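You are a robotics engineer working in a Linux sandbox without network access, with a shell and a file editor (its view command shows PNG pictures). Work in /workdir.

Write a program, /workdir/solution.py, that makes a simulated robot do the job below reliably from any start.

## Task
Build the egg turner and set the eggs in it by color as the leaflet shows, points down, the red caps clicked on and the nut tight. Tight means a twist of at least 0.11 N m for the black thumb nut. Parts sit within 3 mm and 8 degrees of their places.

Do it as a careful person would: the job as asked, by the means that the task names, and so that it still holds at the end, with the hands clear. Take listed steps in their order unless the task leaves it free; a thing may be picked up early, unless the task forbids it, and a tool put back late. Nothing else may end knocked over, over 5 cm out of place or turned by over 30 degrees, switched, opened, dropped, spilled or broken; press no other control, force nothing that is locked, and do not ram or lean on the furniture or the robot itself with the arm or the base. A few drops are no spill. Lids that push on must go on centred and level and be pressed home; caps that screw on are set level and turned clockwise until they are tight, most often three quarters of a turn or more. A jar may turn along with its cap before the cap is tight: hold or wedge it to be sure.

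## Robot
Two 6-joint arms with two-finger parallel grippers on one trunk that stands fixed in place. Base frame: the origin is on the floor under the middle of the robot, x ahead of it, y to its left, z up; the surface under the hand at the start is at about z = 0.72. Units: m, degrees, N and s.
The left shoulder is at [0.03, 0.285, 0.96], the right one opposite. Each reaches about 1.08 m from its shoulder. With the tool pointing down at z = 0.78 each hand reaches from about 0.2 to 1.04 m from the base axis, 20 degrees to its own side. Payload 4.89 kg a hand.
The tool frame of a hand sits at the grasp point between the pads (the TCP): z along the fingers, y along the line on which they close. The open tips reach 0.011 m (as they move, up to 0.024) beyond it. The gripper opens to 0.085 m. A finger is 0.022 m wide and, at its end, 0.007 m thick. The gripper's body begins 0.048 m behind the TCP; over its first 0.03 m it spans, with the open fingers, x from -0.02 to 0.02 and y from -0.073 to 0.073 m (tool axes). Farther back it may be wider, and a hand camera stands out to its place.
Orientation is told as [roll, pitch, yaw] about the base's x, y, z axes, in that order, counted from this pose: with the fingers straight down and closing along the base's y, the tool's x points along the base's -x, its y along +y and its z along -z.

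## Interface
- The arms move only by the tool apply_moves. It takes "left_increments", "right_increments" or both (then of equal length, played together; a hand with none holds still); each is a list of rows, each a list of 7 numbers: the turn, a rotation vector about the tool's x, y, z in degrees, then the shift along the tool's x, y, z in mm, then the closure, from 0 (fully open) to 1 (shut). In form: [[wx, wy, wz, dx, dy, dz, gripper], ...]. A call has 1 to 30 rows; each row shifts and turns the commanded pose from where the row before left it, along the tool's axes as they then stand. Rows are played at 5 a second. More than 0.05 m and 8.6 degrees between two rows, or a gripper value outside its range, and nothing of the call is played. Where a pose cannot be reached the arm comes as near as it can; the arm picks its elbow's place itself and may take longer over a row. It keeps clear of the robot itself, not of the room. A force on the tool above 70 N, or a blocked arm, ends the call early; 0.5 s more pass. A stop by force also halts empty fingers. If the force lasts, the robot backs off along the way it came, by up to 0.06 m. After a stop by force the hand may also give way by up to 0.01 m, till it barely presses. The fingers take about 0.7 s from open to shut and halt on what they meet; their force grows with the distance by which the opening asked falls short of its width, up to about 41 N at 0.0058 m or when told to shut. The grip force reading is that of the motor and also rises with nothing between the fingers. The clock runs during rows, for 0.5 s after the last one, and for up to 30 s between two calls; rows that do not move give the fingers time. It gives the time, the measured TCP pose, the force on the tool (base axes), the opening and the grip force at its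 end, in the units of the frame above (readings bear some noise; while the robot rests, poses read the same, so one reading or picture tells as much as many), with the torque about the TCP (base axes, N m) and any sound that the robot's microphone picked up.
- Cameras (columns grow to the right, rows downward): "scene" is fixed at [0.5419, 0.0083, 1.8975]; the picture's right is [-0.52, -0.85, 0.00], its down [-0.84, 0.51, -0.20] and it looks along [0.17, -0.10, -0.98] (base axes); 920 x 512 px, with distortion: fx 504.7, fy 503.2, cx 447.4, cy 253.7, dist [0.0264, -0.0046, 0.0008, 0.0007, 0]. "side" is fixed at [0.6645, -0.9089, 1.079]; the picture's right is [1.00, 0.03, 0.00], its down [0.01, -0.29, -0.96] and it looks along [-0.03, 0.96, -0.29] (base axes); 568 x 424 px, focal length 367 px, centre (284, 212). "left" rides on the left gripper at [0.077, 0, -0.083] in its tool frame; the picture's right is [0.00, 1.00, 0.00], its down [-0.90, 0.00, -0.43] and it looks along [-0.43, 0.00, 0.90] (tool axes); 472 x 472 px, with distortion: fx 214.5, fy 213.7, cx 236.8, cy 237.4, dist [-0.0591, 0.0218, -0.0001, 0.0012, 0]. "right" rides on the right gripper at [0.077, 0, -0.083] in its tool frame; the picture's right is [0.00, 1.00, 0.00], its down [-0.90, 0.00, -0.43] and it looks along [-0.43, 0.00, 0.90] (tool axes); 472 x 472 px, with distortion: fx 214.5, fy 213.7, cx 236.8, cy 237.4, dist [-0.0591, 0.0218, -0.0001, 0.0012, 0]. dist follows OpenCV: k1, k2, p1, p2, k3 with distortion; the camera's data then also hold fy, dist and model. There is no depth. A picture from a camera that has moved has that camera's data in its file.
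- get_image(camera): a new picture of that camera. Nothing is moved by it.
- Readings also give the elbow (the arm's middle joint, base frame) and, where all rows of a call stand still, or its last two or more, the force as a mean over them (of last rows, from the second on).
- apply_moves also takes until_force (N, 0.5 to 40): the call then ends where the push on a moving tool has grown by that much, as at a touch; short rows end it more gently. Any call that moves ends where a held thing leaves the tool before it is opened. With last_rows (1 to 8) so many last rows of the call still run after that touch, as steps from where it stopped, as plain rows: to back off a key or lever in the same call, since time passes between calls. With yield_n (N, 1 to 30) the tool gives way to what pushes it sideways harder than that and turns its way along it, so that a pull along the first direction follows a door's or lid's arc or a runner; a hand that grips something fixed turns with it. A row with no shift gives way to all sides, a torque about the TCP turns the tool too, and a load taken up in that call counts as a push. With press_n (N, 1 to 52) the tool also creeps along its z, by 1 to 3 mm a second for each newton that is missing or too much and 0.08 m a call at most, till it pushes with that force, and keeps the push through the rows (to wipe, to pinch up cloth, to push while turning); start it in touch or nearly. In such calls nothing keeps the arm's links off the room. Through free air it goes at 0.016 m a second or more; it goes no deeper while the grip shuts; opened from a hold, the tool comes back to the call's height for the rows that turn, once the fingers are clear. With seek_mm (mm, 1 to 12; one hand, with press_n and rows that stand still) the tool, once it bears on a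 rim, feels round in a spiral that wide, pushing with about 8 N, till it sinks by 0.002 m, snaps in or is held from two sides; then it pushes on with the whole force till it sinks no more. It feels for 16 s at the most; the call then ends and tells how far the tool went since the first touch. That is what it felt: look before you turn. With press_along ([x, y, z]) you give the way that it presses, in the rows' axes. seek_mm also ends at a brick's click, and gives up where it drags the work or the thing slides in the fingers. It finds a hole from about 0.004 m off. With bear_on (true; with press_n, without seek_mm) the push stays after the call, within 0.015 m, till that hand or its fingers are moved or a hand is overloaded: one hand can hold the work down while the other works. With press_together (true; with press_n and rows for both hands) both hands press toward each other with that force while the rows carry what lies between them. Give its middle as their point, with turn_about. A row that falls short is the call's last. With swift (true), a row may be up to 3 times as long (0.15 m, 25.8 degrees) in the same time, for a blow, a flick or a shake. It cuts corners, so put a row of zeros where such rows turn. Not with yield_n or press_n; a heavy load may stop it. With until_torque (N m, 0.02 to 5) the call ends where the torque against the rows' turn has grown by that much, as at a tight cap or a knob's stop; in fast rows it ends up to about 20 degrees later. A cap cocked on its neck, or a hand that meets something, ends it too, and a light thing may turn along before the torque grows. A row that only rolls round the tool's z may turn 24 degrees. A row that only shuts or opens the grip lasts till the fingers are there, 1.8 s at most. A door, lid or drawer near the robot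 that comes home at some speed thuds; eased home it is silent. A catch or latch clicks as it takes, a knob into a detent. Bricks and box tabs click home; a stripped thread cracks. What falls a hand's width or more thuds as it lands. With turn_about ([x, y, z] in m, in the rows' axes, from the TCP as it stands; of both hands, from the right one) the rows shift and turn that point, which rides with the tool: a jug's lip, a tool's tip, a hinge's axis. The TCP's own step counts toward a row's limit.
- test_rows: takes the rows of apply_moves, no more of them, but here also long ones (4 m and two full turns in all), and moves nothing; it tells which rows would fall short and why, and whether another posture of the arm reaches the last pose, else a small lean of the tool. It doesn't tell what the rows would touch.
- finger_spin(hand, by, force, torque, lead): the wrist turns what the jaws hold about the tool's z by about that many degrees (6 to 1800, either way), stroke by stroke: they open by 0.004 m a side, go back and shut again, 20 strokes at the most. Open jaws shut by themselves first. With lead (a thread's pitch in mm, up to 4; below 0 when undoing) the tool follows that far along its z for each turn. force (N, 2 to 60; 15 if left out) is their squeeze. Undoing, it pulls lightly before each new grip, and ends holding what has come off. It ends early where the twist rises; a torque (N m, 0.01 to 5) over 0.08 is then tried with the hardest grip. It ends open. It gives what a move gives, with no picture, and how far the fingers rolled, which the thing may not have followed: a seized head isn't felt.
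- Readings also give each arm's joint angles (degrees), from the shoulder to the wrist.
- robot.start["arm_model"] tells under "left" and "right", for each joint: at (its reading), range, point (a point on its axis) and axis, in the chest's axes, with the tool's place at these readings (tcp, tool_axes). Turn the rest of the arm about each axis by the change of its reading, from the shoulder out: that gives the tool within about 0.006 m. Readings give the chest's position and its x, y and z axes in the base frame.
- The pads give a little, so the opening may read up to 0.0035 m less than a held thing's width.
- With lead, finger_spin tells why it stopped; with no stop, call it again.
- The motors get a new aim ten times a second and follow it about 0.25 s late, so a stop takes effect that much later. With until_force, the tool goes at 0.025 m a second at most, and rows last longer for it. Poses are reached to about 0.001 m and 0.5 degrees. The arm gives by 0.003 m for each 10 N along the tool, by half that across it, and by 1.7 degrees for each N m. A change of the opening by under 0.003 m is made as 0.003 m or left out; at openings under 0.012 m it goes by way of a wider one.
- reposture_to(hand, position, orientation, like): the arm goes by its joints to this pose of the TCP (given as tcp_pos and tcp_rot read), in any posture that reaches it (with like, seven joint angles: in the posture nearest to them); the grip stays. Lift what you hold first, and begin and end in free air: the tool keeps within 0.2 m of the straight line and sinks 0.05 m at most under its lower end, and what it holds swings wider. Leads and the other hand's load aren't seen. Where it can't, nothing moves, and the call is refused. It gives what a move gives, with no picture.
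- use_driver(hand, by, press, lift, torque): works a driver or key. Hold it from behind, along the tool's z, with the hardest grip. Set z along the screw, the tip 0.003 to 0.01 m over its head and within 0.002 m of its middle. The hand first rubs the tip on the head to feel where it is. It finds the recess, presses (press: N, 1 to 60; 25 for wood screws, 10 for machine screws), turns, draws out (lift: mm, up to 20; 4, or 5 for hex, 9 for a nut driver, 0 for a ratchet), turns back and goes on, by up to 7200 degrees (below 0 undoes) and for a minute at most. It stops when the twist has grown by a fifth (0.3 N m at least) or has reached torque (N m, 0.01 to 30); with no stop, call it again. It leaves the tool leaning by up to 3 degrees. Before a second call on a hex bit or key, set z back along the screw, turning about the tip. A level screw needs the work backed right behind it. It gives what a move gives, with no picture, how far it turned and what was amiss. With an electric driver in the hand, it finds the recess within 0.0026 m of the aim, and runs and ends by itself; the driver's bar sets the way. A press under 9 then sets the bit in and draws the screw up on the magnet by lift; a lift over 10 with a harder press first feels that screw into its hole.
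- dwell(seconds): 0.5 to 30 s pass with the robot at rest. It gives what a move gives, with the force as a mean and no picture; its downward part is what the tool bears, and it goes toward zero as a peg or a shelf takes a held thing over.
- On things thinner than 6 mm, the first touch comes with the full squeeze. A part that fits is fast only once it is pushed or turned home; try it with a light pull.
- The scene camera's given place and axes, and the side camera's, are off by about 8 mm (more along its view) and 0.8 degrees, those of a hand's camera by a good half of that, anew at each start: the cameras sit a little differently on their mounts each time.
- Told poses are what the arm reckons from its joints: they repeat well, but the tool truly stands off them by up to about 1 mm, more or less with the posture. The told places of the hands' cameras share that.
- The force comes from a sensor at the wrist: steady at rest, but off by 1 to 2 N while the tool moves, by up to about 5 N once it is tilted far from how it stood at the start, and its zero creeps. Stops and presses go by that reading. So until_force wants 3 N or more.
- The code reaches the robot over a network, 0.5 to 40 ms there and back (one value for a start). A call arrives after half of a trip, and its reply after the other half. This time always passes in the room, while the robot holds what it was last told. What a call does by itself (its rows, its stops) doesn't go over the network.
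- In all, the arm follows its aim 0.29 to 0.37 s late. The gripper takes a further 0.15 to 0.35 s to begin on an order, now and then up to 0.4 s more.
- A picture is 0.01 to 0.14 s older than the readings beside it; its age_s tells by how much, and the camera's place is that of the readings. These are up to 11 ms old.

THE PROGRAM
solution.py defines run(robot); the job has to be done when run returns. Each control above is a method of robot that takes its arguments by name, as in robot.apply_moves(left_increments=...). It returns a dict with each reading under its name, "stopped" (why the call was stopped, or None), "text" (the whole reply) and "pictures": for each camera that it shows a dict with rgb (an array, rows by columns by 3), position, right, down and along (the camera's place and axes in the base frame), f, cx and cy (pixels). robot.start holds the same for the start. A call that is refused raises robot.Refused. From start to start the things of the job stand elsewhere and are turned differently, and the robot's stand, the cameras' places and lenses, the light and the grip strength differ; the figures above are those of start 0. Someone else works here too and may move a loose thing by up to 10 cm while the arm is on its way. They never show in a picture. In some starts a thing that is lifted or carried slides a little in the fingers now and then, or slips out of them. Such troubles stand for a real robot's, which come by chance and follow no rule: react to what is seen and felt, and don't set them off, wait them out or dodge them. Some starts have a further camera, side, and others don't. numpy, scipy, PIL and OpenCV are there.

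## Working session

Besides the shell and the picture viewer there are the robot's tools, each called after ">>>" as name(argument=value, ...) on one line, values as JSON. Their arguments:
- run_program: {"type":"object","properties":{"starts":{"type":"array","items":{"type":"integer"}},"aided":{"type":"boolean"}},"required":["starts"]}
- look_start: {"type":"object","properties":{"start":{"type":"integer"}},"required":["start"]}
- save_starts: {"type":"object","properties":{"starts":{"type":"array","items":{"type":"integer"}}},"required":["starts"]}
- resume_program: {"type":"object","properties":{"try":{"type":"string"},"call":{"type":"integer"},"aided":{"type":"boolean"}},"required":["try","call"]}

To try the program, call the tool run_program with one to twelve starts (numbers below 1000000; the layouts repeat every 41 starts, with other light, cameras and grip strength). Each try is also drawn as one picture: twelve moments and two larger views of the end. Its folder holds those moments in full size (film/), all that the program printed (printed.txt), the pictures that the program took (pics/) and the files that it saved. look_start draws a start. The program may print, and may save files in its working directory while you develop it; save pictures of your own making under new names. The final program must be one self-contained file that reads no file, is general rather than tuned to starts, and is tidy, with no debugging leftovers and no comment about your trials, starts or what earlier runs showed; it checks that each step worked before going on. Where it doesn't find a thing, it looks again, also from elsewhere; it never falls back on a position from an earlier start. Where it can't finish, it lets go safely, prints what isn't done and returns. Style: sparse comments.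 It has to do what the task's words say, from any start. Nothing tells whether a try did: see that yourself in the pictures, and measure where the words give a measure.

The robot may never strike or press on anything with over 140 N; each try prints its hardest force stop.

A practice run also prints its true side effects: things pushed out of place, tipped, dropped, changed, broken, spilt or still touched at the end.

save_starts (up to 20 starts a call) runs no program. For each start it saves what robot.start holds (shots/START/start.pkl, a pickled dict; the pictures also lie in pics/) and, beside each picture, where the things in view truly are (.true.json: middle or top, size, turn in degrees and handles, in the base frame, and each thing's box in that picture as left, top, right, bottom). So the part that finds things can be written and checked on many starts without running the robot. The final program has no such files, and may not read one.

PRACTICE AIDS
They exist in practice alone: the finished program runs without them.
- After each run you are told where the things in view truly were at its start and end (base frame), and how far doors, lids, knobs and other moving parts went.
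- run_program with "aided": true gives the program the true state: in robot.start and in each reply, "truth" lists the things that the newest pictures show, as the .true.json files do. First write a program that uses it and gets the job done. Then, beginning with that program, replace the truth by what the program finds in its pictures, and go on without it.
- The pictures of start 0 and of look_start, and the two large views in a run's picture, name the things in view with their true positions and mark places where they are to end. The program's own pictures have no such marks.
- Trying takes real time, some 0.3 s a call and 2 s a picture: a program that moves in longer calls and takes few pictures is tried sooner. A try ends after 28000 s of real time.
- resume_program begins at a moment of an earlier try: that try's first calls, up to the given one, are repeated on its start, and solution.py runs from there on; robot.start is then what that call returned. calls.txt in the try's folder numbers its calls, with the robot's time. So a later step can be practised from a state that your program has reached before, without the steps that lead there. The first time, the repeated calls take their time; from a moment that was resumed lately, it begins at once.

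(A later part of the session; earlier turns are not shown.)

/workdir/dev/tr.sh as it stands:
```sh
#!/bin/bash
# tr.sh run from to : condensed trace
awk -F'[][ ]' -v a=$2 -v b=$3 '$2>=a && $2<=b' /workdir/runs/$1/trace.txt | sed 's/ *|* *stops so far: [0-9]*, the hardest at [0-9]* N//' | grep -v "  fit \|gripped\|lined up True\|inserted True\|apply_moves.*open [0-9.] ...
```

>>> run_program(starts=[1002,1012,1075,1067,210,220,226,228,229,238,243,1061])

```text
start 1002: the program ran to its end; ended at 897 s after 346 calls; force stops 1, the hardest at 71 N; side effects: none; picture: runs/029_start1002/film.png
truly, at the start (base frame, m): yellow egg cradle middle [0.759, 0.294, 0.752], turned -88.0 degrees; yellow egg cradle middle [0.546, 0.33, 0.752], turned 102.0 degrees; yellow egg cradle middle [0.808, 0.48, 0.752], turned -108.0 degrees; turner motor middle [0.985, -0.163, 0.758], turned 16.0 degrees; blue link bar middle [0.694, 0.584, 0.731], turned 178.0 degrees; brown setting egg middle [0.69, -0.196, 0.758], turned -88.0 degrees; brown setting egg middle [0.618, -0.273, 0.758], turned -88.0 degrees; blue setting egg middle [0.612, -0.123, 0.758], turned -88.0 degrees; blue setting egg middle [0.831, -0.28, 0.748], turned 174.0 degrees; white setting egg middle [0.803, -0.118, 0.748], turned 178.0 degrees; white setting egg middle [0.615, -0.198, 0.758], turned -88.0 degrees; red pin cap middle [0.851, -0.018, 0.728], turned -49.0 degrees; red pin cap middle [0.866, -0.101, 0.728], turned -96.0 degrees; red pin cap middle [0.861, -0.154, 0.728], turned -43.0 degrees; black thumb nut middle [0.607, -0.385, 0.727], turned 65.0 degrees; six-cup egg board middle [0.653, -0.197, 0.732], turned -88.0 degrees
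truly, at the end (base frame, m): yellow egg cradle middle [0.691, 0.204, 0.772], turned -91.0 degrees; yellow egg cradle middle [0.691, 0.134, 0.772], turned -91.0 degrees; yellow egg cradle middle [0.689, 0.064, 0.772], turned -91.0 degrees; turner motor middle [0.763, -0.008, 0.766], turned 88.0 degrees; blue link bar middle [0.764, 0.098, 0.797], turned 89.0 degrees; brown setting egg middle [0.654, 0.204, 0.763], turned -58.0 degrees; brown setting egg middle [0.728, 0.203, 0.763], turned -58.0 degrees; blue setting egg middle [0.728, 0.134, 0.763], turned -74.0 degrees; blue setting egg middle [0.654, 0.135, 0.763], turned -157.0 degrees; white setting egg middle [0.726, 0.063, 0.763], turned -168.0 degrees; white setting egg middle [0.652, 0.065, 0.763], turned -74.0 degrees; red pin cap middle [0.764, 0.062, 0.802], turned -55.0 degrees; red pin cap middle [0.766, 0.133, 0.802], turned -68.0 degrees; red pin cap middle [0.766, 0.202, 0.802], turned -18.0 degrees; black thumb nut middle [0.763, -0.008, 0.801], turned 78.0 degrees; long white divider middle [0.72, -0.759, 0.75], turned 0.0 degrees
cradle 1: the cradle slipped out
cradle 3: the cradle wasn't where it had been
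link bar: the link bar slipped out
the egg turner is built and loaded

start 1012: the program ran to its end; ended at 797 s after 315 calls; force stops 0; side effects: none; picture: runs/029_start1012/film.png
truly, at the start (base frame, m): yellow egg cradle middle [0.8, 0.456, 0.752], turned 178.0 degrees; yellow egg cradle middle [0.656, 0.57, 0.752], turned -111.0 degrees; yellow egg cradle middle [0.58, 0.741, 0.752], turned -101.0 degrees; turner motor middle [0.353, 0.028, 0.758], turned 77.0 degrees; blue link bar middle [0.612, 0.82, 0.731], turned -172.0 degrees; brown setting egg middle [0.779, 0.082, 0.748], turned 81.0 degrees; brown setting egg middle [0.63, -0.123, 0.748], turned 175.0 degrees; blue setting egg middle [0.615, 0.069, 0.76], turned -147.0 degrees; blue setting egg middle [0.726, -0.044, 0.748], turned 82.0 degrees; white setting egg middle [0.713, 0.108, 0.748], turned 80.0 degrees; white setting egg middle [0.518, 0.136, 0.748], turned -112.0 degrees; red pin cap middle [0.768, 0.25, 0.728], turned 133.0 degrees; red pin cap middle [0.775, 0.172, 0.728], turned -78.0 degrees; red pin cap middle [0.834, 0.182, 0.728], turned 22.0 degrees; black thumb nut middle [0.868, -0.003, 0.727], turned -55.0 degrees; egg turner frame middle [0.64, 0.35, 0.751], turned -90.0 degrees
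truly, at the end (base frame, m): yellow egg cradle middle [0.64, 0.455, 0.772], turned -90.0 degrees; yellow egg cradle middle [0.641, 0.315, 0.772], turned -90.0 degrees; yellow egg cradle middle [0.641, 0.385, 0.772], turned -90.0 degrees; turner motor middle [0.715, 0.245, 0.766], turned 89.0 degrees; blue link bar middle [0.715, 0.35, 0.797], turned 90.0 degrees; brown setting egg middle [0.603, 0.455, 0.763], turned 110.0 degrees; brown setting egg middle [0.677, 0.455, 0.763], turned -139.0 degrees; blue setting egg middle [0.677, 0.385, 0.763], turned -102.0 degrees; blue setting egg middle [0.604, 0.385, 0.763], turned 112.0 degrees; white setting egg middle [0.604, 0.316, 0.763], turned 95.0 degrees; white setting egg middle [0.678, 0.315, 0.763], turned -81.0 degrees; red pin cap middle [0.715, 0.455, 0.802], turned 151.0 degrees; red pin cap middle [0.716, 0.315, 0.802], turned -64.0 degrees; red pin cap middle [0.716, 0.385, 0.802], turned 27.0 degrees; black thumb nut middle [0.715, 0.245, 0.801], turned -51.0 degrees; long white divider middle [0.67, -0.551, 0.75], turned 0.0 degrees
cradle 1: the cradle wasn't where it had been
the egg turner is built and loaded

start 1075: the program ran to its end; ended at 812 s after 321 calls; force stops 0; side effects: none; picture: runs/029_start1075/film.png
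truly, at the start (base frame, m): yellow egg cradle middle [0.738, 0.304, 0.752], turned -95.0 degrees; yellow egg cradle middle [0.745, 0.387, 0.752], turned -92.0 degrees; yellow egg cradle middle [0.777, 0.479, 0.752], turned -84.0 degrees; turner motor middle [0.645, -0.39, 0.758], turned -150.0 degrees; blue link bar middle [0.831, 0.579, 0.731], turned 13.0 degrees; brown setting egg middle [0.947, -0.188, 0.748], turned -153.0 degrees; brown setting egg middle [0.708, -0.278, 0.758], turned -73.0 degrees; blue setting egg middle [0.665, -0.135, 0.758], turned -73.0 degrees; blue setting egg middle [0.78, -0.257, 0.758], turned -73.0 degrees; white setting egg middle [0.736, -0.113, 0.758], turned -73.0 degrees; white setting egg middle [0.686, -0.206, 0.758], turned -73.0 degrees; red pin cap middle [0.971, 0.064, 0.728], turned -84.0 degrees; red pin cap middle [0.946, -0.051, 0.728], turned -121.0 degrees; red pin cap middle [0.856, -0.092, 0.728], turned -149.0 degrees; black thumb nut middle [0.796, -0.381, 0.727], turned -123.0 degrees; egg turner frame middle [0.79, 0.1, 0.751], turned -90.0 degrees
truly, at the end (base frame, m): yellow egg cradle middle [0.788, 0.065, 0.772], turned -90.0 degrees; yellow egg cradle middle [0.789, 0.136, 0.772], turned -90.0 degrees; yellow egg cradle middle [0.789, 0.205, 0.772], turned -90.0 degrees; turner motor middle [0.863, -0.005, 0.766], turned -91.0 degrees; blue link bar middle [0.864, 0.1, 0.797], turned -90.0 degrees; brown setting egg middle [0.752, 0.205, 0.763], turned -121.0 degrees; brown setting egg middle [0.826, 0.204, 0.763], turned -28.0 degrees; blue setting egg middle [0.752, 0.136, 0.763], turned -59.0 degrees; blue setting egg middle [0.826, 0.135, 0.763], turned -44.0 degrees; white setting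 egg middle [0.826, 0.065, 0.763], turned -58.0 degrees; white setting egg middle [0.751, 0.065, 0.763], turned -58.0 degrees; red pin cap middle [0.864, 0.135, 0.802], turned -99.0 degrees; red pin cap middle [0.864, 0.204, 0.802], turned -109.0 degrees; red pin cap middle [0.863, 0.065, 0.802], turned 178.0 degrees; black thumb nut middle [0.863, -0.005, 0.801], turned -103.0 degrees
the egg turner is built and loaded

start 1067: the program ran to its end; ended at 369 s after 166 calls; force stops 0; side effects: none; picture: runs/029_start1067/film.png
truly, at the start (base frame, m): yellow egg cradle middle [0.931, 0.246, 0.752], turned -6.0 degrees; yellow egg cradle middle [0.72, 0.215, 0.752], turned 96.0 degrees; yellow egg cradle middle [0.882, 0.391, 0.752], turned -92.0 degrees; turner motor middle [0.906, -0.319, 0.758], turned 82.0 degrees; blue link bar middle [0.663, 0.457, 0.731], turned -153.0 degrees; brown setting egg middle [0.803, -0.295, 0.758], turned -90.0 degrees; brown setting egg middle [0.546, -0.284, 0.748], turned -167.0 degrees; blue setting egg middle [0.728, -0.22, 0.758], turned -90.0 degrees; blue setting egg middle [0.803, -0.37, 0.758], turned -90.0 degrees; white setting egg middle [0.868, -0.228, 0.748], turned 8.0 degrees; white setting egg middle [0.593, -0.362, 0.741], turned 171.0 degrees; red pin cap middle [0.948, 0.049, 0.728], turned -92.0 degrees; red pin cap middle [0.929, -0.118, 0.728], turned 47.0 degrees; red pin cap middle [0.954, -0.173, 0.728], turned 14.0 degrees; black thumb nut middle [0.735, -0.527, 0.727], turned 18.0 degrees; six-cup egg board middle [0.765, -0.295, 0.732], turned -90.0 degrees
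truly, at the end (base frame, m): yellow egg cradle middle [0.992, 0.284, 0.752], turned -6.0 degrees; yellow egg cradle middle [0.79, 0.035, 0.772], turned -90.0 degrees; yellow egg cradle middle [0.791, -0.035, 0.772], turned -90.0 degrees; turner motor middle [0.906, -0.319, 0.758], turned 82.0 degrees; blue link bar middle [0.663, 0.457, 0.731], turned -153.0 degrees; brown setting egg middle [0.803, -0.295, 0.758], turned -90.0 degrees; brown setting egg middle [0.546, -0.284, 0.748], turned -167.0 degrees; blue setting egg middle [0.728, -0.22, 0.758], turned -90.0 degrees; blue setting egg middle [0.803, -0.37, 0.758], turned -90.0 degrees; white setting egg middle [0.868, -0.228, 0.748], turned 8.0 degrees; white setting egg middle [0.802, -0.22, 0.758], turned 178.0 degrees; red pin cap middle [0.948, 0.049, 0.728], turned -92.0 degrees; red pin cap middle [0.929, -0.118, 0.728], turned 47.0 degrees; red pin cap middle [0.954, -0.173, 0.728], turned 14.0 degrees; black thumb nut middle [0.735, -0.527, 0.727], turned 18.0 degrees
cradle 2: the cradle wasn't where it had been
cradle 3: no cradle can be reached
cradle 3: no cradle can be reached
cradle 3: no cradle can be reached
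cradle 3: no cradle can be reached
cradle 3: no cradle can be reached
cradle 3: no cradle can be reached
cradle 3: no cradle can be reached
cradle 3: no cradle can be reached
cradle 3: no cradle can be reached
cradle 3: no cradle can be reached
cradle 3: no cradle can be reached
cradle 3: no cradle can be reached
not done: cradle 3, motor, link bar, cap 1, cap 2, cap 3, thumb nut, back brown egg, front brown egg, back blue egg, front blue egg, back white egg, front white egg

start 210: the program ran to its end; ended at 859 s after 357 calls; force stops 1, the hardest at 70 N; side effects: none; picture: runs/029_start210/film.png
truly, at the start (base frame, m): yellow egg cradle middle [0.731, 0.297, 0.752], turned -100.0 degrees; yellow egg cradle middle [0.729, 0.391, 0.752], turned -89.0 degrees; yellow egg cradle middle [0.701, 0.463, 0.752], turned -96.0 degrees; turner motor middle [0.899, -0.428, 0.758], turned -121.0 degrees; blue link bar middle [0.701, 0.588, 0.731], turned -36.0 degrees; brown setting egg middle [0.814, -0.159, 0.748], turned 68.0 degrees; brown setting egg middle [0.764, -0.387, 0.748], turned -101.0 degrees; blue setting egg middle [0.633, -0.11, 0.758], turned -94.0 degrees; blue setting egg middle [0.827, -0.247, 0.748], turned 129.0 degrees; white setting egg middle [0.708, -0.115, 0.758], turned -94.0 degrees; white setting egg middle [0.628, -0.185, 0.758], turned -94.0 degrees; red pin cap middle [0.844, 0.06, 0.728], turned -39.0 degrees; red pin cap middle [0.829, -0.012, 0.728], turned -115.0 degrees; red pin cap middle [0.792, -0.091, 0.728], turned 131.0 degrees; black thumb nut middle [0.601, -0.356, 0.727], turned -55.0 degrees; egg turner frame middle [0.69, 0.1, 0.751], turned -90.0 degrees
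truly, at the end (base frame, m): yellow egg cradle middle [0.691, 0.064, 0.772], turned -90.0 degrees; yellow egg cradle middle [0.691, 0.134, 0.772], turned -90.0 degrees; yellow egg cradle middle [0.69, 0.203, 0.772], turned -90.0 degrees; turner motor middle [0.766, -0.006, 0.766], turned -91.0 degrees; blue link bar middle [0.765, 0.098, 0.797], turned -90.0 degrees; brown setting egg middle [0.653, 0.203, 0.763], turned 83.0 degrees; brown setting egg middle [0.728, 0.203, 0.763], turned -116.0 degrees; blue setting egg middle [0.728, 0.134, 0.763], turned -94.0 degrees; blue setting egg middle [0.654, 0.134, 0.763], turned 159.0 degrees; white setting egg middle [0.728, 0.064, 0.763], turned -94.0 degrees; white setting egg middle [0.654, 0.064, 0.763], turned -64.0 degrees; red pin cap middle [0.766, 0.064, 0.802], turned -35.0 degrees; red pin cap middle [0.765, 0.203, 0.802], turned -98.0 degrees; red pin cap middle [0.766, 0.133, 0.802], turned 152.0 degrees; black thumb nut middle [0.766, -0.006, 0.801], turned -32.0 degrees; long white divider middle [0.72, -0.759, 0.75], turned 0.0 degrees
motor: the motor wasn't where it had been
front brown egg: the brown egg wasn't where it had been
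the egg turner is built and loaded

start 220: the program ran to its end; ended at 716 s after 285 calls; force stops 0; side effects: none; picture: runs/029_start220/film.png
truly, at the start (base frame, m): yellow egg cradle middle [0.818, 0.259, 0.752], turned -93.0 degrees; yellow egg cradle middle [0.79, 0.333, 0.752], turned -90.0 degrees; yellow egg cradle middle [0.86, 0.424, 0.752], turned -93.0 degrees; turner motor middle [0.618, -0.082, 0.758], turned -85.0 degrees; blue link bar middle [0.848, 0.519, 0.731], turned -2.0 degrees; brown setting egg middle [0.814, -0.234, 0.758], turned -91.0 degrees; brown setting egg middle [0.738, -0.308, 0.758], turned -91.0 degrees; blue setting egg middle [0.741, -0.158, 0.758], turned -91.0 degrees; blue setting egg middle [0.941, -0.274, 0.748], turned -28.0 degrees; white setting egg middle [0.816, -0.159, 0.758], turned -91.0 degrees; white setting egg middle [0.739, -0.233, 0.758], turned -91.0 degrees; red pin cap middle [0.934, 0.066, 0.728], turned 70.0 degrees; red pin cap middle [0.924, -0.028, 0.728], turned -55.0 degrees; red pin cap middle [0.922, -0.151, 0.728], turned 114.0 degrees; black thumb nut middle [0.886, -0.41, 0.727], turned -14.0 degrees; six-cup egg board middle [0.777, -0.233, 0.732], turned -91.0 degrees
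truly, at the end (base frame, m): yellow egg cradle middle [0.79, 0.015, 0.772], turned -90.0 degrees; yellow egg cradle middle [0.791, 0.085, 0.772], turned -90.0 degrees; yellow egg cradle middle [0.79, 0.155, 0.772], turned -90.0 degrees; turner motor middle [0.865, -0.055, 0.766], turned -90.0 degrees; blue link bar middle [0.865, 0.05, 0.797], turned -90.0 degrees; brown setting egg middle [0.753, 0.155, 0.763], turned -61.0 degrees; brown setting egg middle [0.827, 0.155, 0.763], turned -76.0 degrees; blue setting egg middle [0.828, 0.085, 0.763], turned -76.0 degrees; blue setting egg middle [0.754, 0.085, 0.763], turned 3.0 degrees; white setting egg middle [0.827, 0.015, 0.763], turned -92.0 degrees; white setting egg middle [0.753, 0.015, 0.763], turned -76.0 degrees; red pin cap middle [0.865, 0.015, 0.802], turned 27.0 degrees; red pin cap middle [0.866, 0.085, 0.802], turned -115.0 degrees; red pin cap middle [0.865, 0.155, 0.802], turned 121.0 degrees; black thumb nut middle [0.865, -0.055, 0.801], turned 15.0 degrees
the egg turner is built and loaded

start 226: the program ran to its end; ended at 910 s after 337 calls; force stops 0; side effects: none; picture: runs/029_start226/film.png
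truly, at the start (base frame, m): yellow egg cradle middle [0.795, 0.244, 0.752], turned 88.0 degrees; yellow egg cradle middle [0.584, 0.054, 0.752], turned 157.0 degrees; yellow egg cradle middle [0.861, 0.346, 0.752], turned -83.0 degrees; turner motor middle [1.004, -0.361, 0.758], turned -150.0 degrees; blue link bar middle [0.905, 0.47, 0.731], turned 145.0 degrees; brown setting egg middle [0.802, -0.295, 0.758], turned -90.0 degrees; brown setting egg middle [0.559, -0.312, 0.748], turned -138.0 degrees; blue setting egg middle [0.633, -0.191, 0.748], turned -101.0 degrees; blue setting egg middle [0.928, -0.448, 0.748], turned -2.0 degrees; white setting egg middle [0.782, -0.164, 0.741], turned 131.0 degrees; white setting egg middle [0.727, -0.295, 0.758], turned -90.0 degrees; red pin cap middle [0.948, -0.162, 0.728], turned -140.0 degrees; red pin cap middle [0.896, -0.193, 0.728], turned -65.0 degrees; red pin cap middle [1.009, -0.238, 0.728], turned -135.0 degrees; black thumb nut middle [0.738, -0.492, 0.727], turned -177.0 degrees; six-cup egg board middle [0.765, -0.295, 0.732], turned -90.0 degrees
truly, at the end (base frame, m): yellow egg cradle middle [0.79, 0.105, 0.772], turned -90.0 degrees; yellow egg cradle middle [0.791, -0.034, 0.772], turned -90.0 degrees; yellow egg cradle middle [0.79, 0.036, 0.772], turned -90.0 degrees; turner motor middle [0.866, -0.105, 0.766], turned -91.0 degrees; blue link bar middle [0.865, 0.0, 0.797], turned 90.0 degrees; brown setting egg middle [0.753, 0.105, 0.763], turned -60.0 degrees; brown setting egg middle [0.827, 0.105, 0.763], turned -108.0 degrees; blue setting egg middle [0.827, 0.036, 0.763], turned -101.0 degrees; blue setting egg middle [0.753, 0.036, 0.763], turned 29.0 degrees; white setting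 egg middle [0.828, -0.034, 0.763], turned 112.0 degrees; white setting egg middle [0.754, -0.034, 0.763], turned -75.0 degrees; red pin cap middle [0.865, 0.036, 0.802], turned -127.0 degrees; red pin cap middle [0.866, -0.034, 0.802], turned -52.0 degrees; red pin cap middle [0.865, 0.106, 0.802], turned -113.0 degrees; black thumb nut middle [0.866, -0.105, 0.801], turned -163.0 degrees
the egg turner is built and loaded

start 228: the program ran to its end; ended at 938 s after 371 calls; force stops 0; side effects: none; picture: runs/029_start228/film.png
truly, at the start (base frame, m): yellow egg cradle middle [0.776, 0.246, 0.752], turned -95.0 degrees; yellow egg cradle middle [0.789, 0.348, 0.752], turned 89.0 degrees; yellow egg cradle middle [0.657, 0.428, 0.752], turned -93.0 degrees; turner motor middle [0.535, -0.44, 0.758], turned -112.0 degrees; blue link bar middle [0.726, 0.543, 0.731], turned 9.0 degrees; brown setting egg middle [0.905, -0.262, 0.748], turned 14.0 degrees; brown setting egg middle [0.671, -0.343, 0.758], turned -91.0 degrees; blue setting egg middle [0.672, -0.193, 0.758], turned -91.0 degrees; blue setting egg middle [0.746, -0.343, 0.758], turned -91.0 degrees; white setting egg middle [0.826, -0.144, 0.748], turned -31.0 degrees; white setting egg middle [0.671, -0.268, 0.758], turned -91.0 degrees; red pin cap middle [0.903, 0.01, 0.728], turned 94.0 degrees; red pin cap middle [0.885, -0.038, 0.728], turned 7.0 degrees; red pin cap middle [0.814, -0.201, 0.728], turned 94.0 degrees; black thumb nut middle [0.921, -0.382, 0.727], turned -103.0 degrees; six-cup egg board middle [0.709, -0.268, 0.732], turned -91.0 degrees
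truly, at the end (base frame, m): yellow egg cradle middle [0.741, 0.016, 0.772], turned -90.0 degrees; yellow egg cradle middle [0.742, 0.156, 0.772], turned -91.0 degrees; yellow egg cradle middle [0.741, 0.086, 0.772], turned -90.0 degrees; turner motor middle [0.816, -0.055, 0.766], turned -91.0 degrees; blue link bar middle [0.817, 0.049, 0.797], turned -90.0 degrees; brown setting egg middle [0.779, 0.155, 0.763], turned 29.0 degrees; brown setting egg middle [0.705, 0.156, 0.763], turned -41.0 degrees; blue setting egg middle [0.778, 0.086, 0.763], turned -58.0 degrees; blue setting egg middle [0.704, 0.086, 0.763], turned -61.0 degrees; white setting egg middle [0.778, 0.016, 0.763], turned -16.0 degrees; white setting egg middle [0.704, 0.016, 0.763], turned -61.0 degrees; red pin cap middle [0.816, 0.015, 0.802], turned 81.0 degrees; red pin cap middle [0.816, 0.085, 0.802], turned -53.0 degrees; red pin cap middle [0.817, 0.155, 0.802], turned 125.0 degrees; black thumb nut middle [0.816, -0.055, 0.801], turned -92.0 degrees
motor: the motor wasn't where it had been
front brown egg: the brown egg slipped out
the egg turner is built and loaded

start 229: the program ran to its end; ended at 794 s after 304 calls; force stops 0; side effects: none; picture: runs/029_start229/film.png
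truly, at the start (base frame, m): yellow egg cradle middle [0.781, 0.465, 0.752], turned -5.0 degrees; yellow egg cradle middle [0.711, 0.654, 0.752], turned 102.0 degrees; yellow egg cradle middle [0.486, 0.67, 0.752], turned -91.0 degrees; turner motor middle [0.756, -0.186, 0.758], turned 23.0 degrees; blue link bar middle [0.548, 0.821, 0.731], turned -132.0 degrees; brown setting egg middle [0.857, 0.067, 0.748], turned 64.0 degrees; brown setting egg middle [0.439, 0.009, 0.748], turned 78.0 degrees; blue setting egg middle [0.577, 0.13, 0.758], turned -90.0 degrees; blue setting egg middle [0.75, 0.018, 0.748], turned -23.0 degrees; white setting egg middle [0.652, 0.13, 0.758], turned -90.0 degrees; white setting egg middle [0.577, 0.055, 0.758], turned -90.0 degrees; red pin cap middle [0.781, 0.292, 0.728], turned 47.0 degrees; red pin cap middle [0.726, 0.167, 0.728], turned -72.0 degrees; red pin cap middle [0.782, 0.182, 0.728], turned 124.0 degrees; black thumb nut middle [0.588, -0.147, 0.727], turned -163.0 degrees; six-cup egg board middle [0.615, 0.055, 0.732], turned -90.0 degrees
truly, at the end (base frame, m): yellow egg cradle middle [0.641, 0.386, 0.772], turned -90.0 degrees; yellow egg cradle middle [0.64, 0.457, 0.772], turned -90.0 degrees; yellow egg cradle middle [0.641, 0.316, 0.772], turned -90.0 degrees; turner motor middle [0.716, 0.246, 0.766], turned 91.0 degrees; blue link bar middle [0.716, 0.352, 0.797], turned -89.0 degrees; brown setting egg middle [0.677, 0.457, 0.763], turned 94.0 degrees; brown setting egg middle [0.603, 0.456, 0.763], turned 123.0 degrees; blue setting egg middle [0.678, 0.387, 0.763], turned -45.0 degrees; blue setting egg middle [0.603, 0.386, 0.763], turned 7.0 degrees; white setting egg middle [0.678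, 0.316, 0.763], turned -75.0 degrees; white setting egg middle [0.604, 0.316, 0.763], turned -60.0 degrees; red pin cap middle [0.715, 0.457, 0.802], turned 67.0 degrees; red pin cap middle [0.716, 0.317, 0.802], turned -64.0 degrees; red pin cap middle [0.716, 0.387, 0.802], turned 145.0 degrees; black thumb nut middle [0.716, 0.246, 0.801], turned -137.0 degrees; long white divider middle [0.67, -0.551, 0.75], turned 0.0 degrees
the egg turner is built and loaded

start 238: the program ran to its end; ended at 795 s after 328 calls; force stops 0; side effects: none; picture: runs/029_start238/film.png
truly, at the start (base frame, m): yellow egg cradle middle [0.882, 0.301, 0.752], turned -102.0 degrees; yellow egg cradle middle [0.731, 0.39, 0.752], turned -87.0 degrees; yellow egg cradle middle [0.79, 0.461, 0.752], turned -90.0 degrees; turner motor middle [0.575, -0.207, 0.758], turned 38.0 degrees; blue link bar middle [0.922, 0.584, 0.731], turned 44.0 degrees; brown setting egg middle [0.82, -0.171, 0.758], turned -92.0 degrees; brown setting egg middle [0.645, -0.307, 0.748], turned 162.0 degrees; blue setting egg middle [0.61, -0.032, 0.748], turned 2.0 degrees; blue setting egg middle [0.736, -0.322, 0.748], turned 176.0 degrees; white setting egg middle [0.822, -0.097, 0.758], turned -92.0 degrees; white setting egg middle [0.745, -0.169, 0.758], turned -92.0 degrees; red pin cap middle [0.956, 0.132, 0.728], turned 102.0 degrees; red pin cap middle [0.935, -0.173, 0.728], turned -161.0 degrees; red pin cap middle [0.891, -0.157, 0.728], turned 32.0 degrees; black thumb nut middle [0.881, -0.388, 0.727], turned -114.0 degrees; egg turner frame middle [0.79, 0.1, 0.751], turned -90.0 degrees
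truly, at the end (base frame, m): yellow egg cradle middle [0.79, 0.135, 0.772], turned -90.0 degrees; yellow egg cradle middle [0.79, 0.065, 0.772], turned -90.0 degrees; yellow egg cradle middle [0.79, 0.205, 0.772], turned -90.0 degrees; turner motor middle [0.865, -0.005, 0.766], turned 89.0 degrees; blue link bar middle [0.865, 0.099, 0.797], turned 91.0 degrees; brown setting egg middle [0.753, 0.205, 0.763], turned -62.0 degrees; brown setting egg middle [0.827, 0.205, 0.763], turned -169.0 degrees; blue setting egg middle [0.827, 0.135, 0.763], turned 2.0 degrees; blue setting egg middle [0.753, 0.135, 0.763], turned 161.0 degrees; white setting egg middle [0.827, 0.065, 0.763], turned -77.0 degrees; white setting egg middle [0.753, 0.065, 0.763], turned -77.0 degrees; red pin cap middle [0.865, 0.065, 0.802], turned 63.0 degrees; red pin cap middle [0.865, 0.205, 0.802], turned -147.0 degrees; red pin cap middle [0.865, 0.135, 0.802], turned 65.0 degrees; black thumb nut middle [0.865, -0.005, 0.801], turned 73.0 degrees
the egg turner is built and loaded

start 243: the program ran to its end; ended at 907 s after 383 calls; force stops 0; side effects: none; picture: runs/029_start243/film.png
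truly, at the start (base frame, m): yellow egg cradle middle [0.764, 0.306, 0.752], turned 85.0 degrees; yellow egg cradle middle [0.779, 0.408, 0.752], turned -100.0 degrees; yellow egg cradle middle [0.964, 0.425, 0.752], turned 168.0 degrees; turner motor middle [0.766, -0.367, 0.758], turned 5.0 degrees; blue link bar middle [0.693, 0.512, 0.731], turned 22.0 degrees; brown setting egg middle [0.794, -0.172, 0.758], turned -89.0 degrees; brown setting egg middle [0.721, -0.249, 0.758], turned -89.0 degrees; blue setting egg middle [0.649, -0.149, 0.748], turned -116.0 degrees; blue setting egg middle [0.908, -0.234, 0.748], turned 93.0 degrees; white setting egg middle [0.906, -0.143, 0.748], turned -117.0 degrees; white setting egg middle [0.719, -0.174, 0.758], turned -89.0 degrees; red pin cap middle [0.87, -0.085, 0.728], turned 37.0 degrees; red pin cap middle [0.922, 0.032, 0.728], turned 65.0 degrees; red pin cap middle [0.961, -0.056, 0.728], turned 7.0 degrees; black thumb nut middle [0.862, -0.332, 0.727], turned 98.0 degrees; six-cup egg board middle [0.756, -0.173, 0.732], turned -89.0 degrees
truly, at the end (base frame, m): yellow egg cradle middle [0.79, 0.205, 0.772], turned -90.0 degrees; yellow egg cradle middle [0.79, 0.066, 0.772], turned -90.0 degrees; yellow egg cradle middle [0.79, 0.135, 0.772], turned -90.0 degrees; turner motor middle [0.865, -0.005, 0.766], turned 90.0 degrees; blue link bar middle [0.865, 0.099, 0.797], turned -89.0 degrees; brown setting egg middle [0.827, 0.205, 0.763], turned -73.0 degrees; brown setting egg middle [0.753, 0.205, 0.763], turned -57.0 degrees; blue setting egg middle [0.827, 0.135, 0.763], turned -71.0 degrees; blue setting egg middle [0.753, 0.135, 0.763], turned 178.0 degrees; white setting egg middle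 [0.753, 0.066, 0.763], turned -102.0 degrees; white setting egg middle [0.827, 0.065, 0.763], turned -103.0 degrees; red pin cap middle [0.865, 0.135, 0.802], turned 39.0 degrees; red pin cap middle [0.865, 0.065, 0.802], turned 3.0 degrees; red pin cap middle [0.865, 0.205, 0.802], turned 22.0 degrees; black thumb nut middle [0.865, -0.005, 0.801], turned 113.0 degrees
the egg turner is built and loaded

start 1061: the program ran to its end; ended at 745 s after 290 calls; force stops 0; side effects: none; picture: runs/029_start1061/film.png
truly, at the start (base frame, m): yellow egg cradle middle [0.824, 0.287, 0.752], turned -87.0 degrees; yellow egg cradle middle [0.781, 0.36, 0.752], turned 89.0 degrees; yellow egg cradle middle [1.004, 0.479, 0.752], turned 52.0 degrees; turner motor middle [0.676, -0.359, 0.758], turned -117.0 degrees; blue link bar middle [0.705, 0.458, 0.731], turned -27.0 degrees; brown setting egg middle [0.803, -0.195, 0.758], turned -90.0 degrees; brown setting egg middle [0.728, -0.27, 0.758], turned -90.0 degrees; blue setting egg middle [0.543, -0.041, 0.748], turned -79.0 degrees; blue setting egg middle [1.007, -0.171, 0.748], turned 158.0 degrees; white setting egg middle [0.803, -0.12, 0.758], turned -90.0 degrees; white setting egg middle [0.643, -0.186, 0.748], turned -160.0 degrees; red pin cap middle [0.926, 0.013, 0.728], turned 0.0 degrees; red pin cap middle [0.863, -0.101, 0.728], turned 156.0 degrees; red pin cap middle [0.935, -0.09, 0.728], turned -8.0 degrees; black thumb nut middle [0.9, -0.412, 0.727], turned -29.0 degrees; egg turner frame middle [0.79, 0.1, 0.751], turned -90.0 degrees
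truly, at the end (base frame, m): yellow egg cradle middle [0.79, 0.065, 0.772], turned -90.0 degrees; yellow egg cradle middle [0.791, 0.135, 0.772], turned -90.0 degrees; yellow egg cradle middle [0.79, 0.205, 0.772], turned -90.0 degrees; turner motor middle [0.865, -0.005, 0.766], turned -91.0 degrees; blue link bar middle [0.865, 0.099, 0.797], turned -90.0 degrees; brown setting egg middle [0.753, 0.205, 0.763], turned -60.0 degrees; brown setting egg middle [0.827, 0.205, 0.763], turned -75.0 degrees; blue setting egg middle [0.828, 0.135, 0.763], turned -79.0 degrees; blue setting egg middle [0.754, 0.136, 0.763], turned -171.0 degrees; white setting egg middle [0.753, 0.065, 0.763], turned -75.0 degrees; white setting egg middle [0.827, 0.065, 0.763], turned -145.0 degrees; red pin cap middle [0.865, 0.065, 0.802], turned -55.0 degrees; red pin cap middle [0.866, 0.135, 0.802], turned -129.0 degrees; red pin cap middle [0.865, 0.205, 0.802], turned 10.0 degrees; black thumb nut middle [0.865, -0.005, 0.801], turned -1.0 degrees
the egg turner is built and loaded
```

```bash
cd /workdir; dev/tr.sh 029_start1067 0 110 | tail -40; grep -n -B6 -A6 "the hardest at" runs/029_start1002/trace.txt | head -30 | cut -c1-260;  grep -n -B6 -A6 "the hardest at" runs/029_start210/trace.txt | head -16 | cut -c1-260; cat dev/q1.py
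```

```text
[20 39.8]   add white egg [ 592.66 -361.03  740.21] lean 82 yaw 74
[20 39.8]   add blue egg [ 726.95 -219.53  758.05] lean 1 yaw 5
[20 39.8]   add blue egg [ 802.29 -369.31  757.33] lean 2 yaw -1
[20 39.8]   add brown egg [ 802.13 -294.3   757.8 ] lean 0 yaw -2
[20 39.8]   add brown egg [ 545.66 -283.92  748.43] lean 0 yaw 1
[20 39.8]   add thumb nut [ 734.76 -526.19  726.78] lean 0 yaw 0
[20 39.8] == REARRANGE white egg [ 592.66 -361.03  740.21] lean 82
[31 83.3]  pick right cost 14.3 at [ 596.68 -352.84  752.25] lean 39 roll -107 thing lean 79
[41 108.3]  lowered to 0.1 white egg [  12.01 -219.66   37.32] lean [ 0.21 -0.13]
[44 111.6]  put white egg [  12.21 -219.31   37.29] lean [-0.09 -0.01]
[44 111.6] === ATTEMPT cradle 1
[47 121.6]  pick left cost 0.6 at [882.13 391.23 745.93] lean 0 roll -10 thing lean 0
[58 140.2]  lowered to -0.2 cradle [  0.76 -34.88  19.81] lean [-0.01 -0.28] yaw 0.1
[62 142.9]  put cradle [  1.06 -34.99  20.11] lean [-0.21  0.1 ] yaw 0.0
[62 142.9] === ATTEMPT cradle 2
[64 147.2]  search [931.53 246.03 752.04] ['cradle']
[70 157.0]   add cradle [991.7  284.17 752.11] lean 0 yaw 84
[70 157.0] !!! MISHAP the cradle wasn't where it had been
[70 157.0] === ATTEMPT cradle 2
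[72 167.5]  pick left cost 3.9 at [719.62 215.52 745.81] lean 0 roll 12 thing lean 0
[83 188.4]  lowered to 0.1 cradle [ 0.28 34.48 20.12] lean [-0.08 -0.1 ] yaw 0.0
[87 191.2]  put cradle [ 0.27 34.54 19.98] lean [-0.07 -0.11] yaw 0.0
[87 191.2] === ATTEMPT cradle 3
[87 191.2] == REARRANGE cradle [991.7  284.17 752.11] lean 0
[87 191.2]  search [991.7  284.17 752.11] ['cradle']
[93 202.4]   add cradle [991.78 284.18 752.06] lean 0 yaw 84
[93 202.4] !!! MISHAP no cradle can be reached
[93 202.4] === ATTEMPT cradle 3
[93 202.4] == REARRANGE cradle [991.78 284.18 752.06] lean 0
[93 202.4]  search [991.78 284.18 752.06] ['cradle']
[99 211.5]   add cradle [991.76 284.16 752.26] lean 0 yaw 84
[99 211.5] !!! MISHAP no cradle can be reached
[99 211.5] === ATTEMPT cradle 3
[99 211.5] == REARRANGE cradle [991.76 284.16 752.26] lean 0
[99 211.5]  search [991.76 284.16 752.26] ['cradle']
[105 224.8]   add cradle [991.69 284.17 752.18] lean 0 yaw 84
[105 224.8] !!! MISHAP no cradle can be reached
[105 224.8] === ATTEMPT cradle 3
[105 224.8] == REARRANGE cradle [991.69 284.17 752.18] lean 0
[105 224.8]  search [991.69 284.17 752.18] ['cradle']
133-[174 341.5]  gripped 16.0 force 32.5
134-[176 344.0]    fit frame score 0.88 sharp 0.91 seen 0.37 moved [ 0.1 -0.   0. ] [0.   0.   0.08]
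135-[178 345.6]    fit frame score 0.81 sharp 0.89 seen 0.31 moved [0.13 0.15 0.03] [0.   0.   0.04]
136-[179 346.9]  lined up True cap [ 74.91 -35.56  86.77] lean [-0.06  0.11]
137-[180 346.9]    apply_moves {'until_force': 5} z 823.3 F [0.0, -0.3, 1.3] open 0.016 stopped in row 9 (left hand): the force on the tool changed by as much
138-[180 349.2]  lowered to 1.4 cap [ 75.49 -34.86  75.37] lean [-0.06  0.11]
139:[181 349.2]    apply_moves {'press_n': 50.0} z 807.1 F [-3.3, 0.6, 5.0] open 0.0155 heard: snap | stops so far: 1, the hardest at 71 N | stopped in row 10 (left hand): the force on the tool passed its limit at 71 N (the readings are from after the stop); t
140-[181 351.8]  inserted True cap [ 76.83 -35.74  59.17] lean [-0.06 -0.39]
141-[184 354.8]    fit cap score 0.92 sharp 0.92 seen 0.92 moved [ 1.44 -0.47  0.05] [0.13 0.29 0.  ]
142-[184 354.8]  put cap [ 76.41 -35.43  74.05] lean [0.13 0.29]
143-[184 354.8] === ATTEMPT cap 2
144-[187 366.7]    fit cap score 0.83 sharp 0.83 seen 1.00 moved [-0.5  -0.78  0.01] [ 0.   -0.   -0.01]
145-[187 366.7]  pick right cost 0.4 at [ 864.26 -102.29  747.43] lean 0 roll 32 thing lean 0
146:[188 366.7]    apply_moves {'until_force': 5} z 749.3 F [-0.3, 0.1, 0.3] open 0.032 stops so far: 1, the hardest at 71 N
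147-[189 371.0]    fit cap score 0.77 sharp 0.77 seen 1.00 moved [-0.15 -0.39  0.04] [-0.   -0.    2.41]
148-[192 374.1]  gripped 16.0 force 31.6
149-[194 377.5]    fit frame score 0.61 sharp 0.78 seen 0.37 moved [-0.06 -1.56 -0.07] [ 0. -0.  0.]
150-[196 379.1]    fit frame score 0.51 sharp 0.77 seen 0.30 moved [-0.21 -0.52 -0.04] [ 0.   -0.   -0.19]
151-[197 380.5]  lined up True cap [74.67 34.48 86.94] lean [-0.06 -0.24]
152:[198 380.5]    apply_moves {'until_force': 5} z 824.9 F [-0.5, -0.3, 1.1] open 0.016 stops so far: 1, the hardest at 71 N | stopped in row 9 (right hand): the force on the tool changed by as muc
153-[198 383.0]  lowered to 1.1 cap [74.96 34.94 75.14] lean [0.04 0.14]
154:[199 383.0]    apply_moves {'press_n': 50.0} z 818.5 F [-6.4, -2.9, 50.0] open 0.016 heard: snap | stops so far: 1, the hardest at 71 N
155-[199 385.7]  inserted True cap [76.41 36.49 68.75] lean [ 0.51 -0.81]
156-[202 389.1]    fit cap score 0.76 sharp 0.76 seen 0.95 moved [1.18 0.16 0.08] [0.06 0.43 0.  ]
157-[202 389.1]  put cap [76.11 35.18 74.08] lean [0.06 0.43]
158-[202 389.1] === ATTEMPT cap 3
159-[204 393.9]    fit cap score 0.80 sharp 0.80 seen 1.00 moved [-0.86 -1.18  0.01] [-0.    0.   -0.05]
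160-[204 393.9]  pick right cost 3.2 at [ 856.83 -156.13  748.15] lean 8 roll 6 thing lean 0
161:[205 393.9]    apply_moves {'until_force': 5} z 748.5 F [-0.4, 0.4, 0.3] open 0.032 stops so far: 1, the hardest at 71 N
162-[206 398.1]    fit cap score 0.87 sharp 0.87 seen 1.00 moved [-0.15 -0.13  0.05] [-0.   -0.    2.24]
101-[130 235.1]  gripped 16.0 force 30.8
102-[132 237.1]    fit frame score 0.84 sharp 0.91 seen 0.40 moved [0.37 0.   0.01] [0.   0.   0.09]
103-[134 238.6]    fit frame score 0.71 sharp 0.90 seen 0.36 moved [0.19 0.32 0.05] [ 0.    0.   -0.01]
104-[135 239.9]  lined up True cap [ 74.74 -35.35  86.87] lean [ 0.09 -0.07]
105-[136 239.9]    apply_moves {'until_force': 5} z 821.9 F [-0.5, 0.0, 2.2] open 0.016 stopped in row 9 (left hand): the force on the tool changed by as much
106-[136 242.2]  lowered to 1.6 cap [ 75.33 -34.75  75.57] lean [ 0.09 -0.07]
107:[137 242.2]    apply_moves {'press_n': 50.0} z 807.1 F [-2.7, 1.8, 3.7] open 0.0156 heard: snap | stops so far: 1, the hardest at 70 N | stopped in row 8 (left hand): the force on the tool passed its limit at 70 N (the readings are from after the stop); th
108-[137 244.2]  inserted True cap [ 76.56 -36.04  60.77] lean [ 0.09 -0.57]
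109-[140 247.2]    fit cap score 0.89 sharp 0.89 seen 1.00 moved [ 1.05 -0.64  0.05] [0.21 0.35 0.  ]
110-[140 247.2]  put cap [ 76.01 -35.61  74.05] lean [0.21 0.35]
111-[140 247.2] === ATTEMPT cap 2
112-[142 250.7]    fit cap score 0.78 sharp 0.78 seen 1.00 moved [0.37 0.69 0.  ] [0.   0.   0.05]
113-[142 250.7]  pick left cost 0.2 at [792.61 -91.18 747.37] lean 0 roll -79 thing lean 0
114:[143 250.7]    apply_moves {'until_force': 5} z 746.8 F [0.1, 0.6, 0.4] open 0.0324 stops so far: 1, the hardest at 70 N
115-[144 254.7]    fit cap score 0.68 sharp 0.72 seen 1.00 moved [-0.18  0.51  0.03] [0.   0.   1.07]
116-[147 258.0]  gripped 15.6 force 31.1
# q1.py run call kind : planner dry run from a snapshot
import sys; _a=sys.argv; __name__='x'; exec(open('/workdir/dev/p1.py').read())
def fromsnap(run,call):
    log=getlog(run); r=R0(); r.start=unpack(log['start']); job=Job(r); S,cams=snapat(log,call); job.scene=S; S.leaflet=(S.of(LEAFLET) or [None])[0]
    d=pickle.loads(log['snaps'][max(k for k in log['snaps'] if k<=call)]); job.steps=leaflet_steps(S.frame)
    for s,i in zip(job.steps,d['steps']): s.thing=None if i is None else S.things[i]
    return job
if len(_a)>3:
    job=fromsnap(_a[1],int(_a[2])); step=next(s for s in job.steps if not s.thing and s.kind.name==_a[3]); t=time.time()
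    for x in job.scene.of(step.kind): T=inv(job.scene.frame.at)@x.at; print(T[:3,3],'lean',x.lean,'yaw',yaw_of(T))
    only=[min((x for x in job.scene.of(step.kind) if all(s.thing is not x for s in job.steps)),key=lambda x:norm(x.middle-job.scene.frame.middle))]
    print(dostep(job,step,only),time.time()-t)
```

View /workdir/runs/029_start1067/film.png

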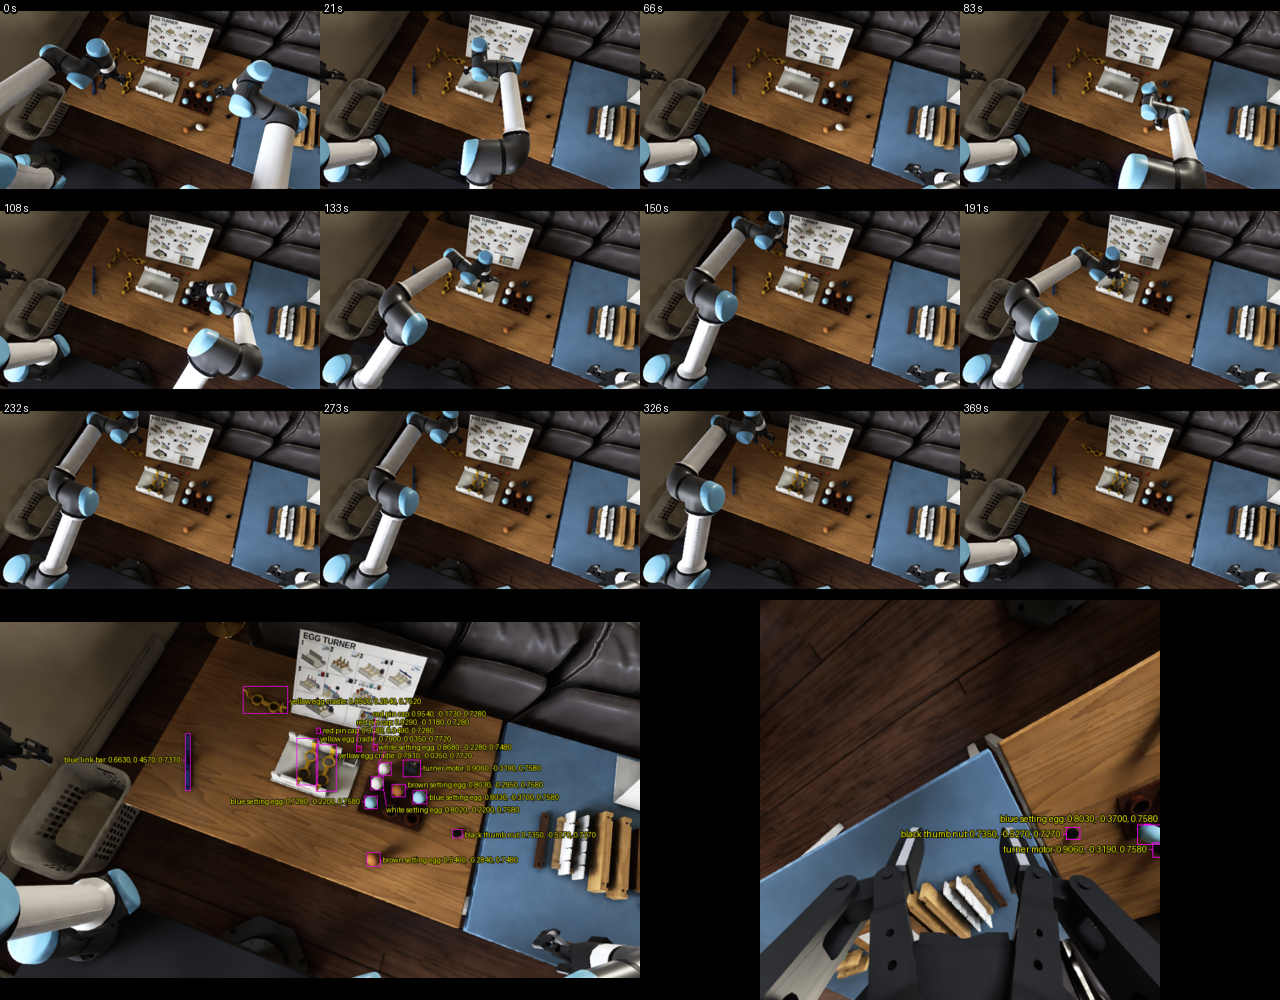

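```bash
cd /workdir; cat dev/p1.py; cat dev/q2.py
```

```text
exec(open('/workdir/dev/lib.py').read())
class R0: pass
def layout(n):
    r=R0(); r.start=pickle.load(open(f'shots/{n}/start.pkl','rb')); job=Job(r); S=job.scene
    tr=json.load(open(f'shots/{n}/pics/000_scene.true.json'))['things']; names=[t['name'] for t in tr]
    T=true_things(tr)
    for t,d in zip(T,tr):
        if t.kind in EGGS:
            t.at=pose(t.at[:3,3],turn(Z*d['yaw'])@turn(Y*d['tilt']))
        else: t.at[2,3]=TABLE
    fr=[t for t in T if t.kind is FRAME]
    f=f'/tmp/lay{n}.pkl'
    if not os.path.exists(f):
        V=[View(r.start['pictures'][a.side],a.camera,85) for a in job.arms]
        sw=Sweep(V, [], (300, -600), (1300, 900), 8.0)
        fits=[Fit(Thing(FRAME,flat(*t.at[:2,3],TABLE,0)),[v],FLAT,16,[v.cover([])]) for t,_ in sw.search(FRAME, FRAME.rests, (3, 20, 40), 3, rim=24) for v in V]
        b=max(fits,key=lambda f:f.score*min(f.seen,.6)); print('   frame score %.2f'%b.score); S.frame=b.thing; S.things=[S.frame]; S.find_table(V); pickle.dump((S.frame.at,S.leaflet and S.leaflet.at,S.table),open(f,'wb'))
    F,Lf,tab=pickle.load(open(f,'rb'))
    S.frame=Thing(FRAME,flat(*F[:2,3],TABLE,yaw_of(F))); S.leaflet=Thing(LEAFLET,Lf if Lf is not None else flat(F[0,3]+230,F[1,3],TABLE,0))
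    S.things=[S.frame,S.leaflet]+[t for t in T if t.kind is not FRAME]; S.table=tab
    if n==36: S.frame.at=flat(790,100); S.leaflet.at=flat(1010,60)
    S.table=cv2.convexHull(np.float32([(x,y) for x in (440,1240) for y in (F[1,3]-600,F[1,3]+600)]))[:,0]
    if not S.of(BOARD):
        cup=[(t,d) for t,d in zip(T,tr) if t.kind in EGGS and abs(t.at[2,3]-758)<1.5]
        V=[View(r.start['pictures'][a.side],a.camera,85) for a in job.arms]
        b=Sweep(V,[S.frame,S.leaflet],(400,-600),(1100,500)).search(BOARD,BOARD.rests,(6,20),1)[0][0]
        if cup:
            b.at=flat(*b.at[:2,3],TABLE,cup[0][1]['yaw']); C=apply(b.at,[(*xy,0) for xy in CUPS]); d=(cup[0][0].middle-C)*(1,1,0); b.at=shifted(b.at,d[norm(d).argmin()])
        S.things.append(b)
    return job,Lf is not None
def dry(job,plan,goal):
    arm,thing=plan.arm,plan.thing; hold=hold_of(plan.grasp,thing)
    _,i,o=best_place(arm,thing,hold,goal,plan.pinch.width,job.scene.besides(thing),arm.solve(plan.grasp)[1])
    thing.at=goal.pose(i); thing.base=goal.base; T=thing.at@inv(hold); arm.reading=raised(T,55); job.active=arm
    a,b=angle(plan.grasp[:3,2],-Z),angle(T[:3,2],-Z)
    return arm.side[0].upper()+(f'{a:.0f}/{b:.0f}' if max(a,b)>1 else '')
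def rearr(job,t,step):
    for so in job.stopovers(t) if can_take(job.arms,t,job.scene) else ():
        at,t.at=t.at,so.pose(0); onward=angle(at[:3,2],Z)>20 or job.plan([t],job.step_for(t)); t.at=at
        plan=onward and job.plan([t],so)
        if plan: return dry(job,plan,so)+'>'
def dostep(job,step,only=None):
    s=''; S=job.scene
    for k in range(4):
        free=only or [t for t in S.besides(*[x.thing for x in job.steps]) if t.kind is step.kind]
        plan=job.plan([t for t in free if t.lean<20],step)
        if plan: step.thing=plan.thing; return s+dry(job,plan,step)
        r=next(filter(None,(rearr(job,t,step) for t in free)),None)
        if not r: break
        s+=r
    return s+'FAIL'
if __name__=='__main__':
  for n in eval(sys.argv[1]):
    job,ok=layout(n); S=job.scene; job.steps=leaflet_steps(S.frame); out=[]; t0=time.time(); pre=[]
    for step in job.steps[::-1]:
        for k in range(3):
            L=[t for t in S.of(step.kind) if t.kind in EGGS and t.lean>20]
            if L: pre.append(rearr(job,L[0],step) or 'FAIL')
    if len(sys.argv)>2:
        rng=np.random.default_rng(n)
        for k,r in ((CRADLE,1),(MOTOR,1+n%2),(BAR,1),(CAP,1),(NUT,1)):
            t=S.of(k)[0]; t.at=flat(*t.at[:2,3],TABLE,yaw_of(t.at)+(rng.uniform(0,360) if k in (CAP,NUT,MOTOR) else 0))@k.rests[r]
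        t=S.of(CAP)[1]; t.at=t.at@CAP.rests[2]
    out=[dostep(job,step) for step in job.steps]
    print(n,S.frame.at[:2,3].round(),'' if ok else 'noleaf',*pre,'|',' '.join(out[:3]),'| m',out[3],'b',out[4],'| c',*out[5:8],'| n',out[8],'| e',*out[9:],'t%.0f'%(time.time()-t0),flush=True)
# q2.py "[layouts]" step_index count : drop the step's part at random resting poses near things and see if the planner copes
import sys; _a=sys.argv; __name__='x'; exec(open('/workdir/dev/p1.py').read())
K,N=int(_a[2]),int(_a[3]); IM=[]
for n in eval(_a[1]):
    job,ok=layout(n); S=job.scene; job.steps=leaflet_steps(S.frame); rng=np.random.default_rng(n+K)
    for step in job.steps[:K]: dostep(job,step)
    step=job.steps[K]; thing=[t for t in S.of(step.kind) if all(s.thing is not t for s in job.steps)][0]; home=thing.middle; out=[]
    keep=[(t,t.at,t.base) for t in S.things]
    for _ in range(N):
        for t,at,b in keep: t.at,t.base=at,b
        step.thing=None; thing.base=None; others=S.besides(thing)
        while True:
            u=rng.uniform(0,1)**0.5; p=home*(1-u)+step.pose(0)[:3,3]*u+rng.normal(size=3)*45
            rest=step.kind.rests[rng.integers(len(step.kind.rests))] if step.kind not in EGGS else pose(Z*21.5,turn(Y*84))
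            T=flat(*p[:2],TABLE,rng.uniform(0,360))@rest
            if S.frame.distance(np.array([[*p[:2],TABLE+4]]))[0]<0: T=raised(T,6.4)
            g=gap_to(apply(raised(T,0.6),thing.shape.points),others,50.)
            if g>0 and S.on_table(p,30) and (g<8 or rng.random()<0.15): break
        thing.at=T; t0=time.time(); r=dostep(job,step,[thing])
        if 'FAIL' in r:
            for x in [t for t in S.besides(thing,*[s.thing for s in job.steps]) if t.kind in PINCHES and gap_to(t.points,[thing],25.)<25]:
                r+='+'+(rearr(job,x,None) or 'x')
            r+=dostep(job,step,[thing]) if '+' in r else ''
        out.append(r+('(%.0fs)'%(time.time()-t0) if time.time()-t0>20 else ''))
        if r.endswith('FAIL') or r.endswith('x'):
            im=np.full((300,300,3),255,np.uint8); c=thing.middle; px=lambda Q:np.c_[150-(Q[:,1]-c[1])/1.3,150-(Q[:,0]-c[0])/1.3].astype(int)
            for x in S.besides():
                for q in px(apply(x.at,x.shape.points)): cv2.circle(im,tuple(map(int,q)),0,(255,0,0) if x is thing else (120,120,120))
            cv2.putText(im,f'{n} {c[:2].round()} lean {thing.lean:.0f}',(4,14),0,0.45,(0,0,0),1); IM.append(im)
    print(n,step.name,*out,flush=True)
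if IM: grid(IM[:15],5,f'/tmp/q{K}.png')
```

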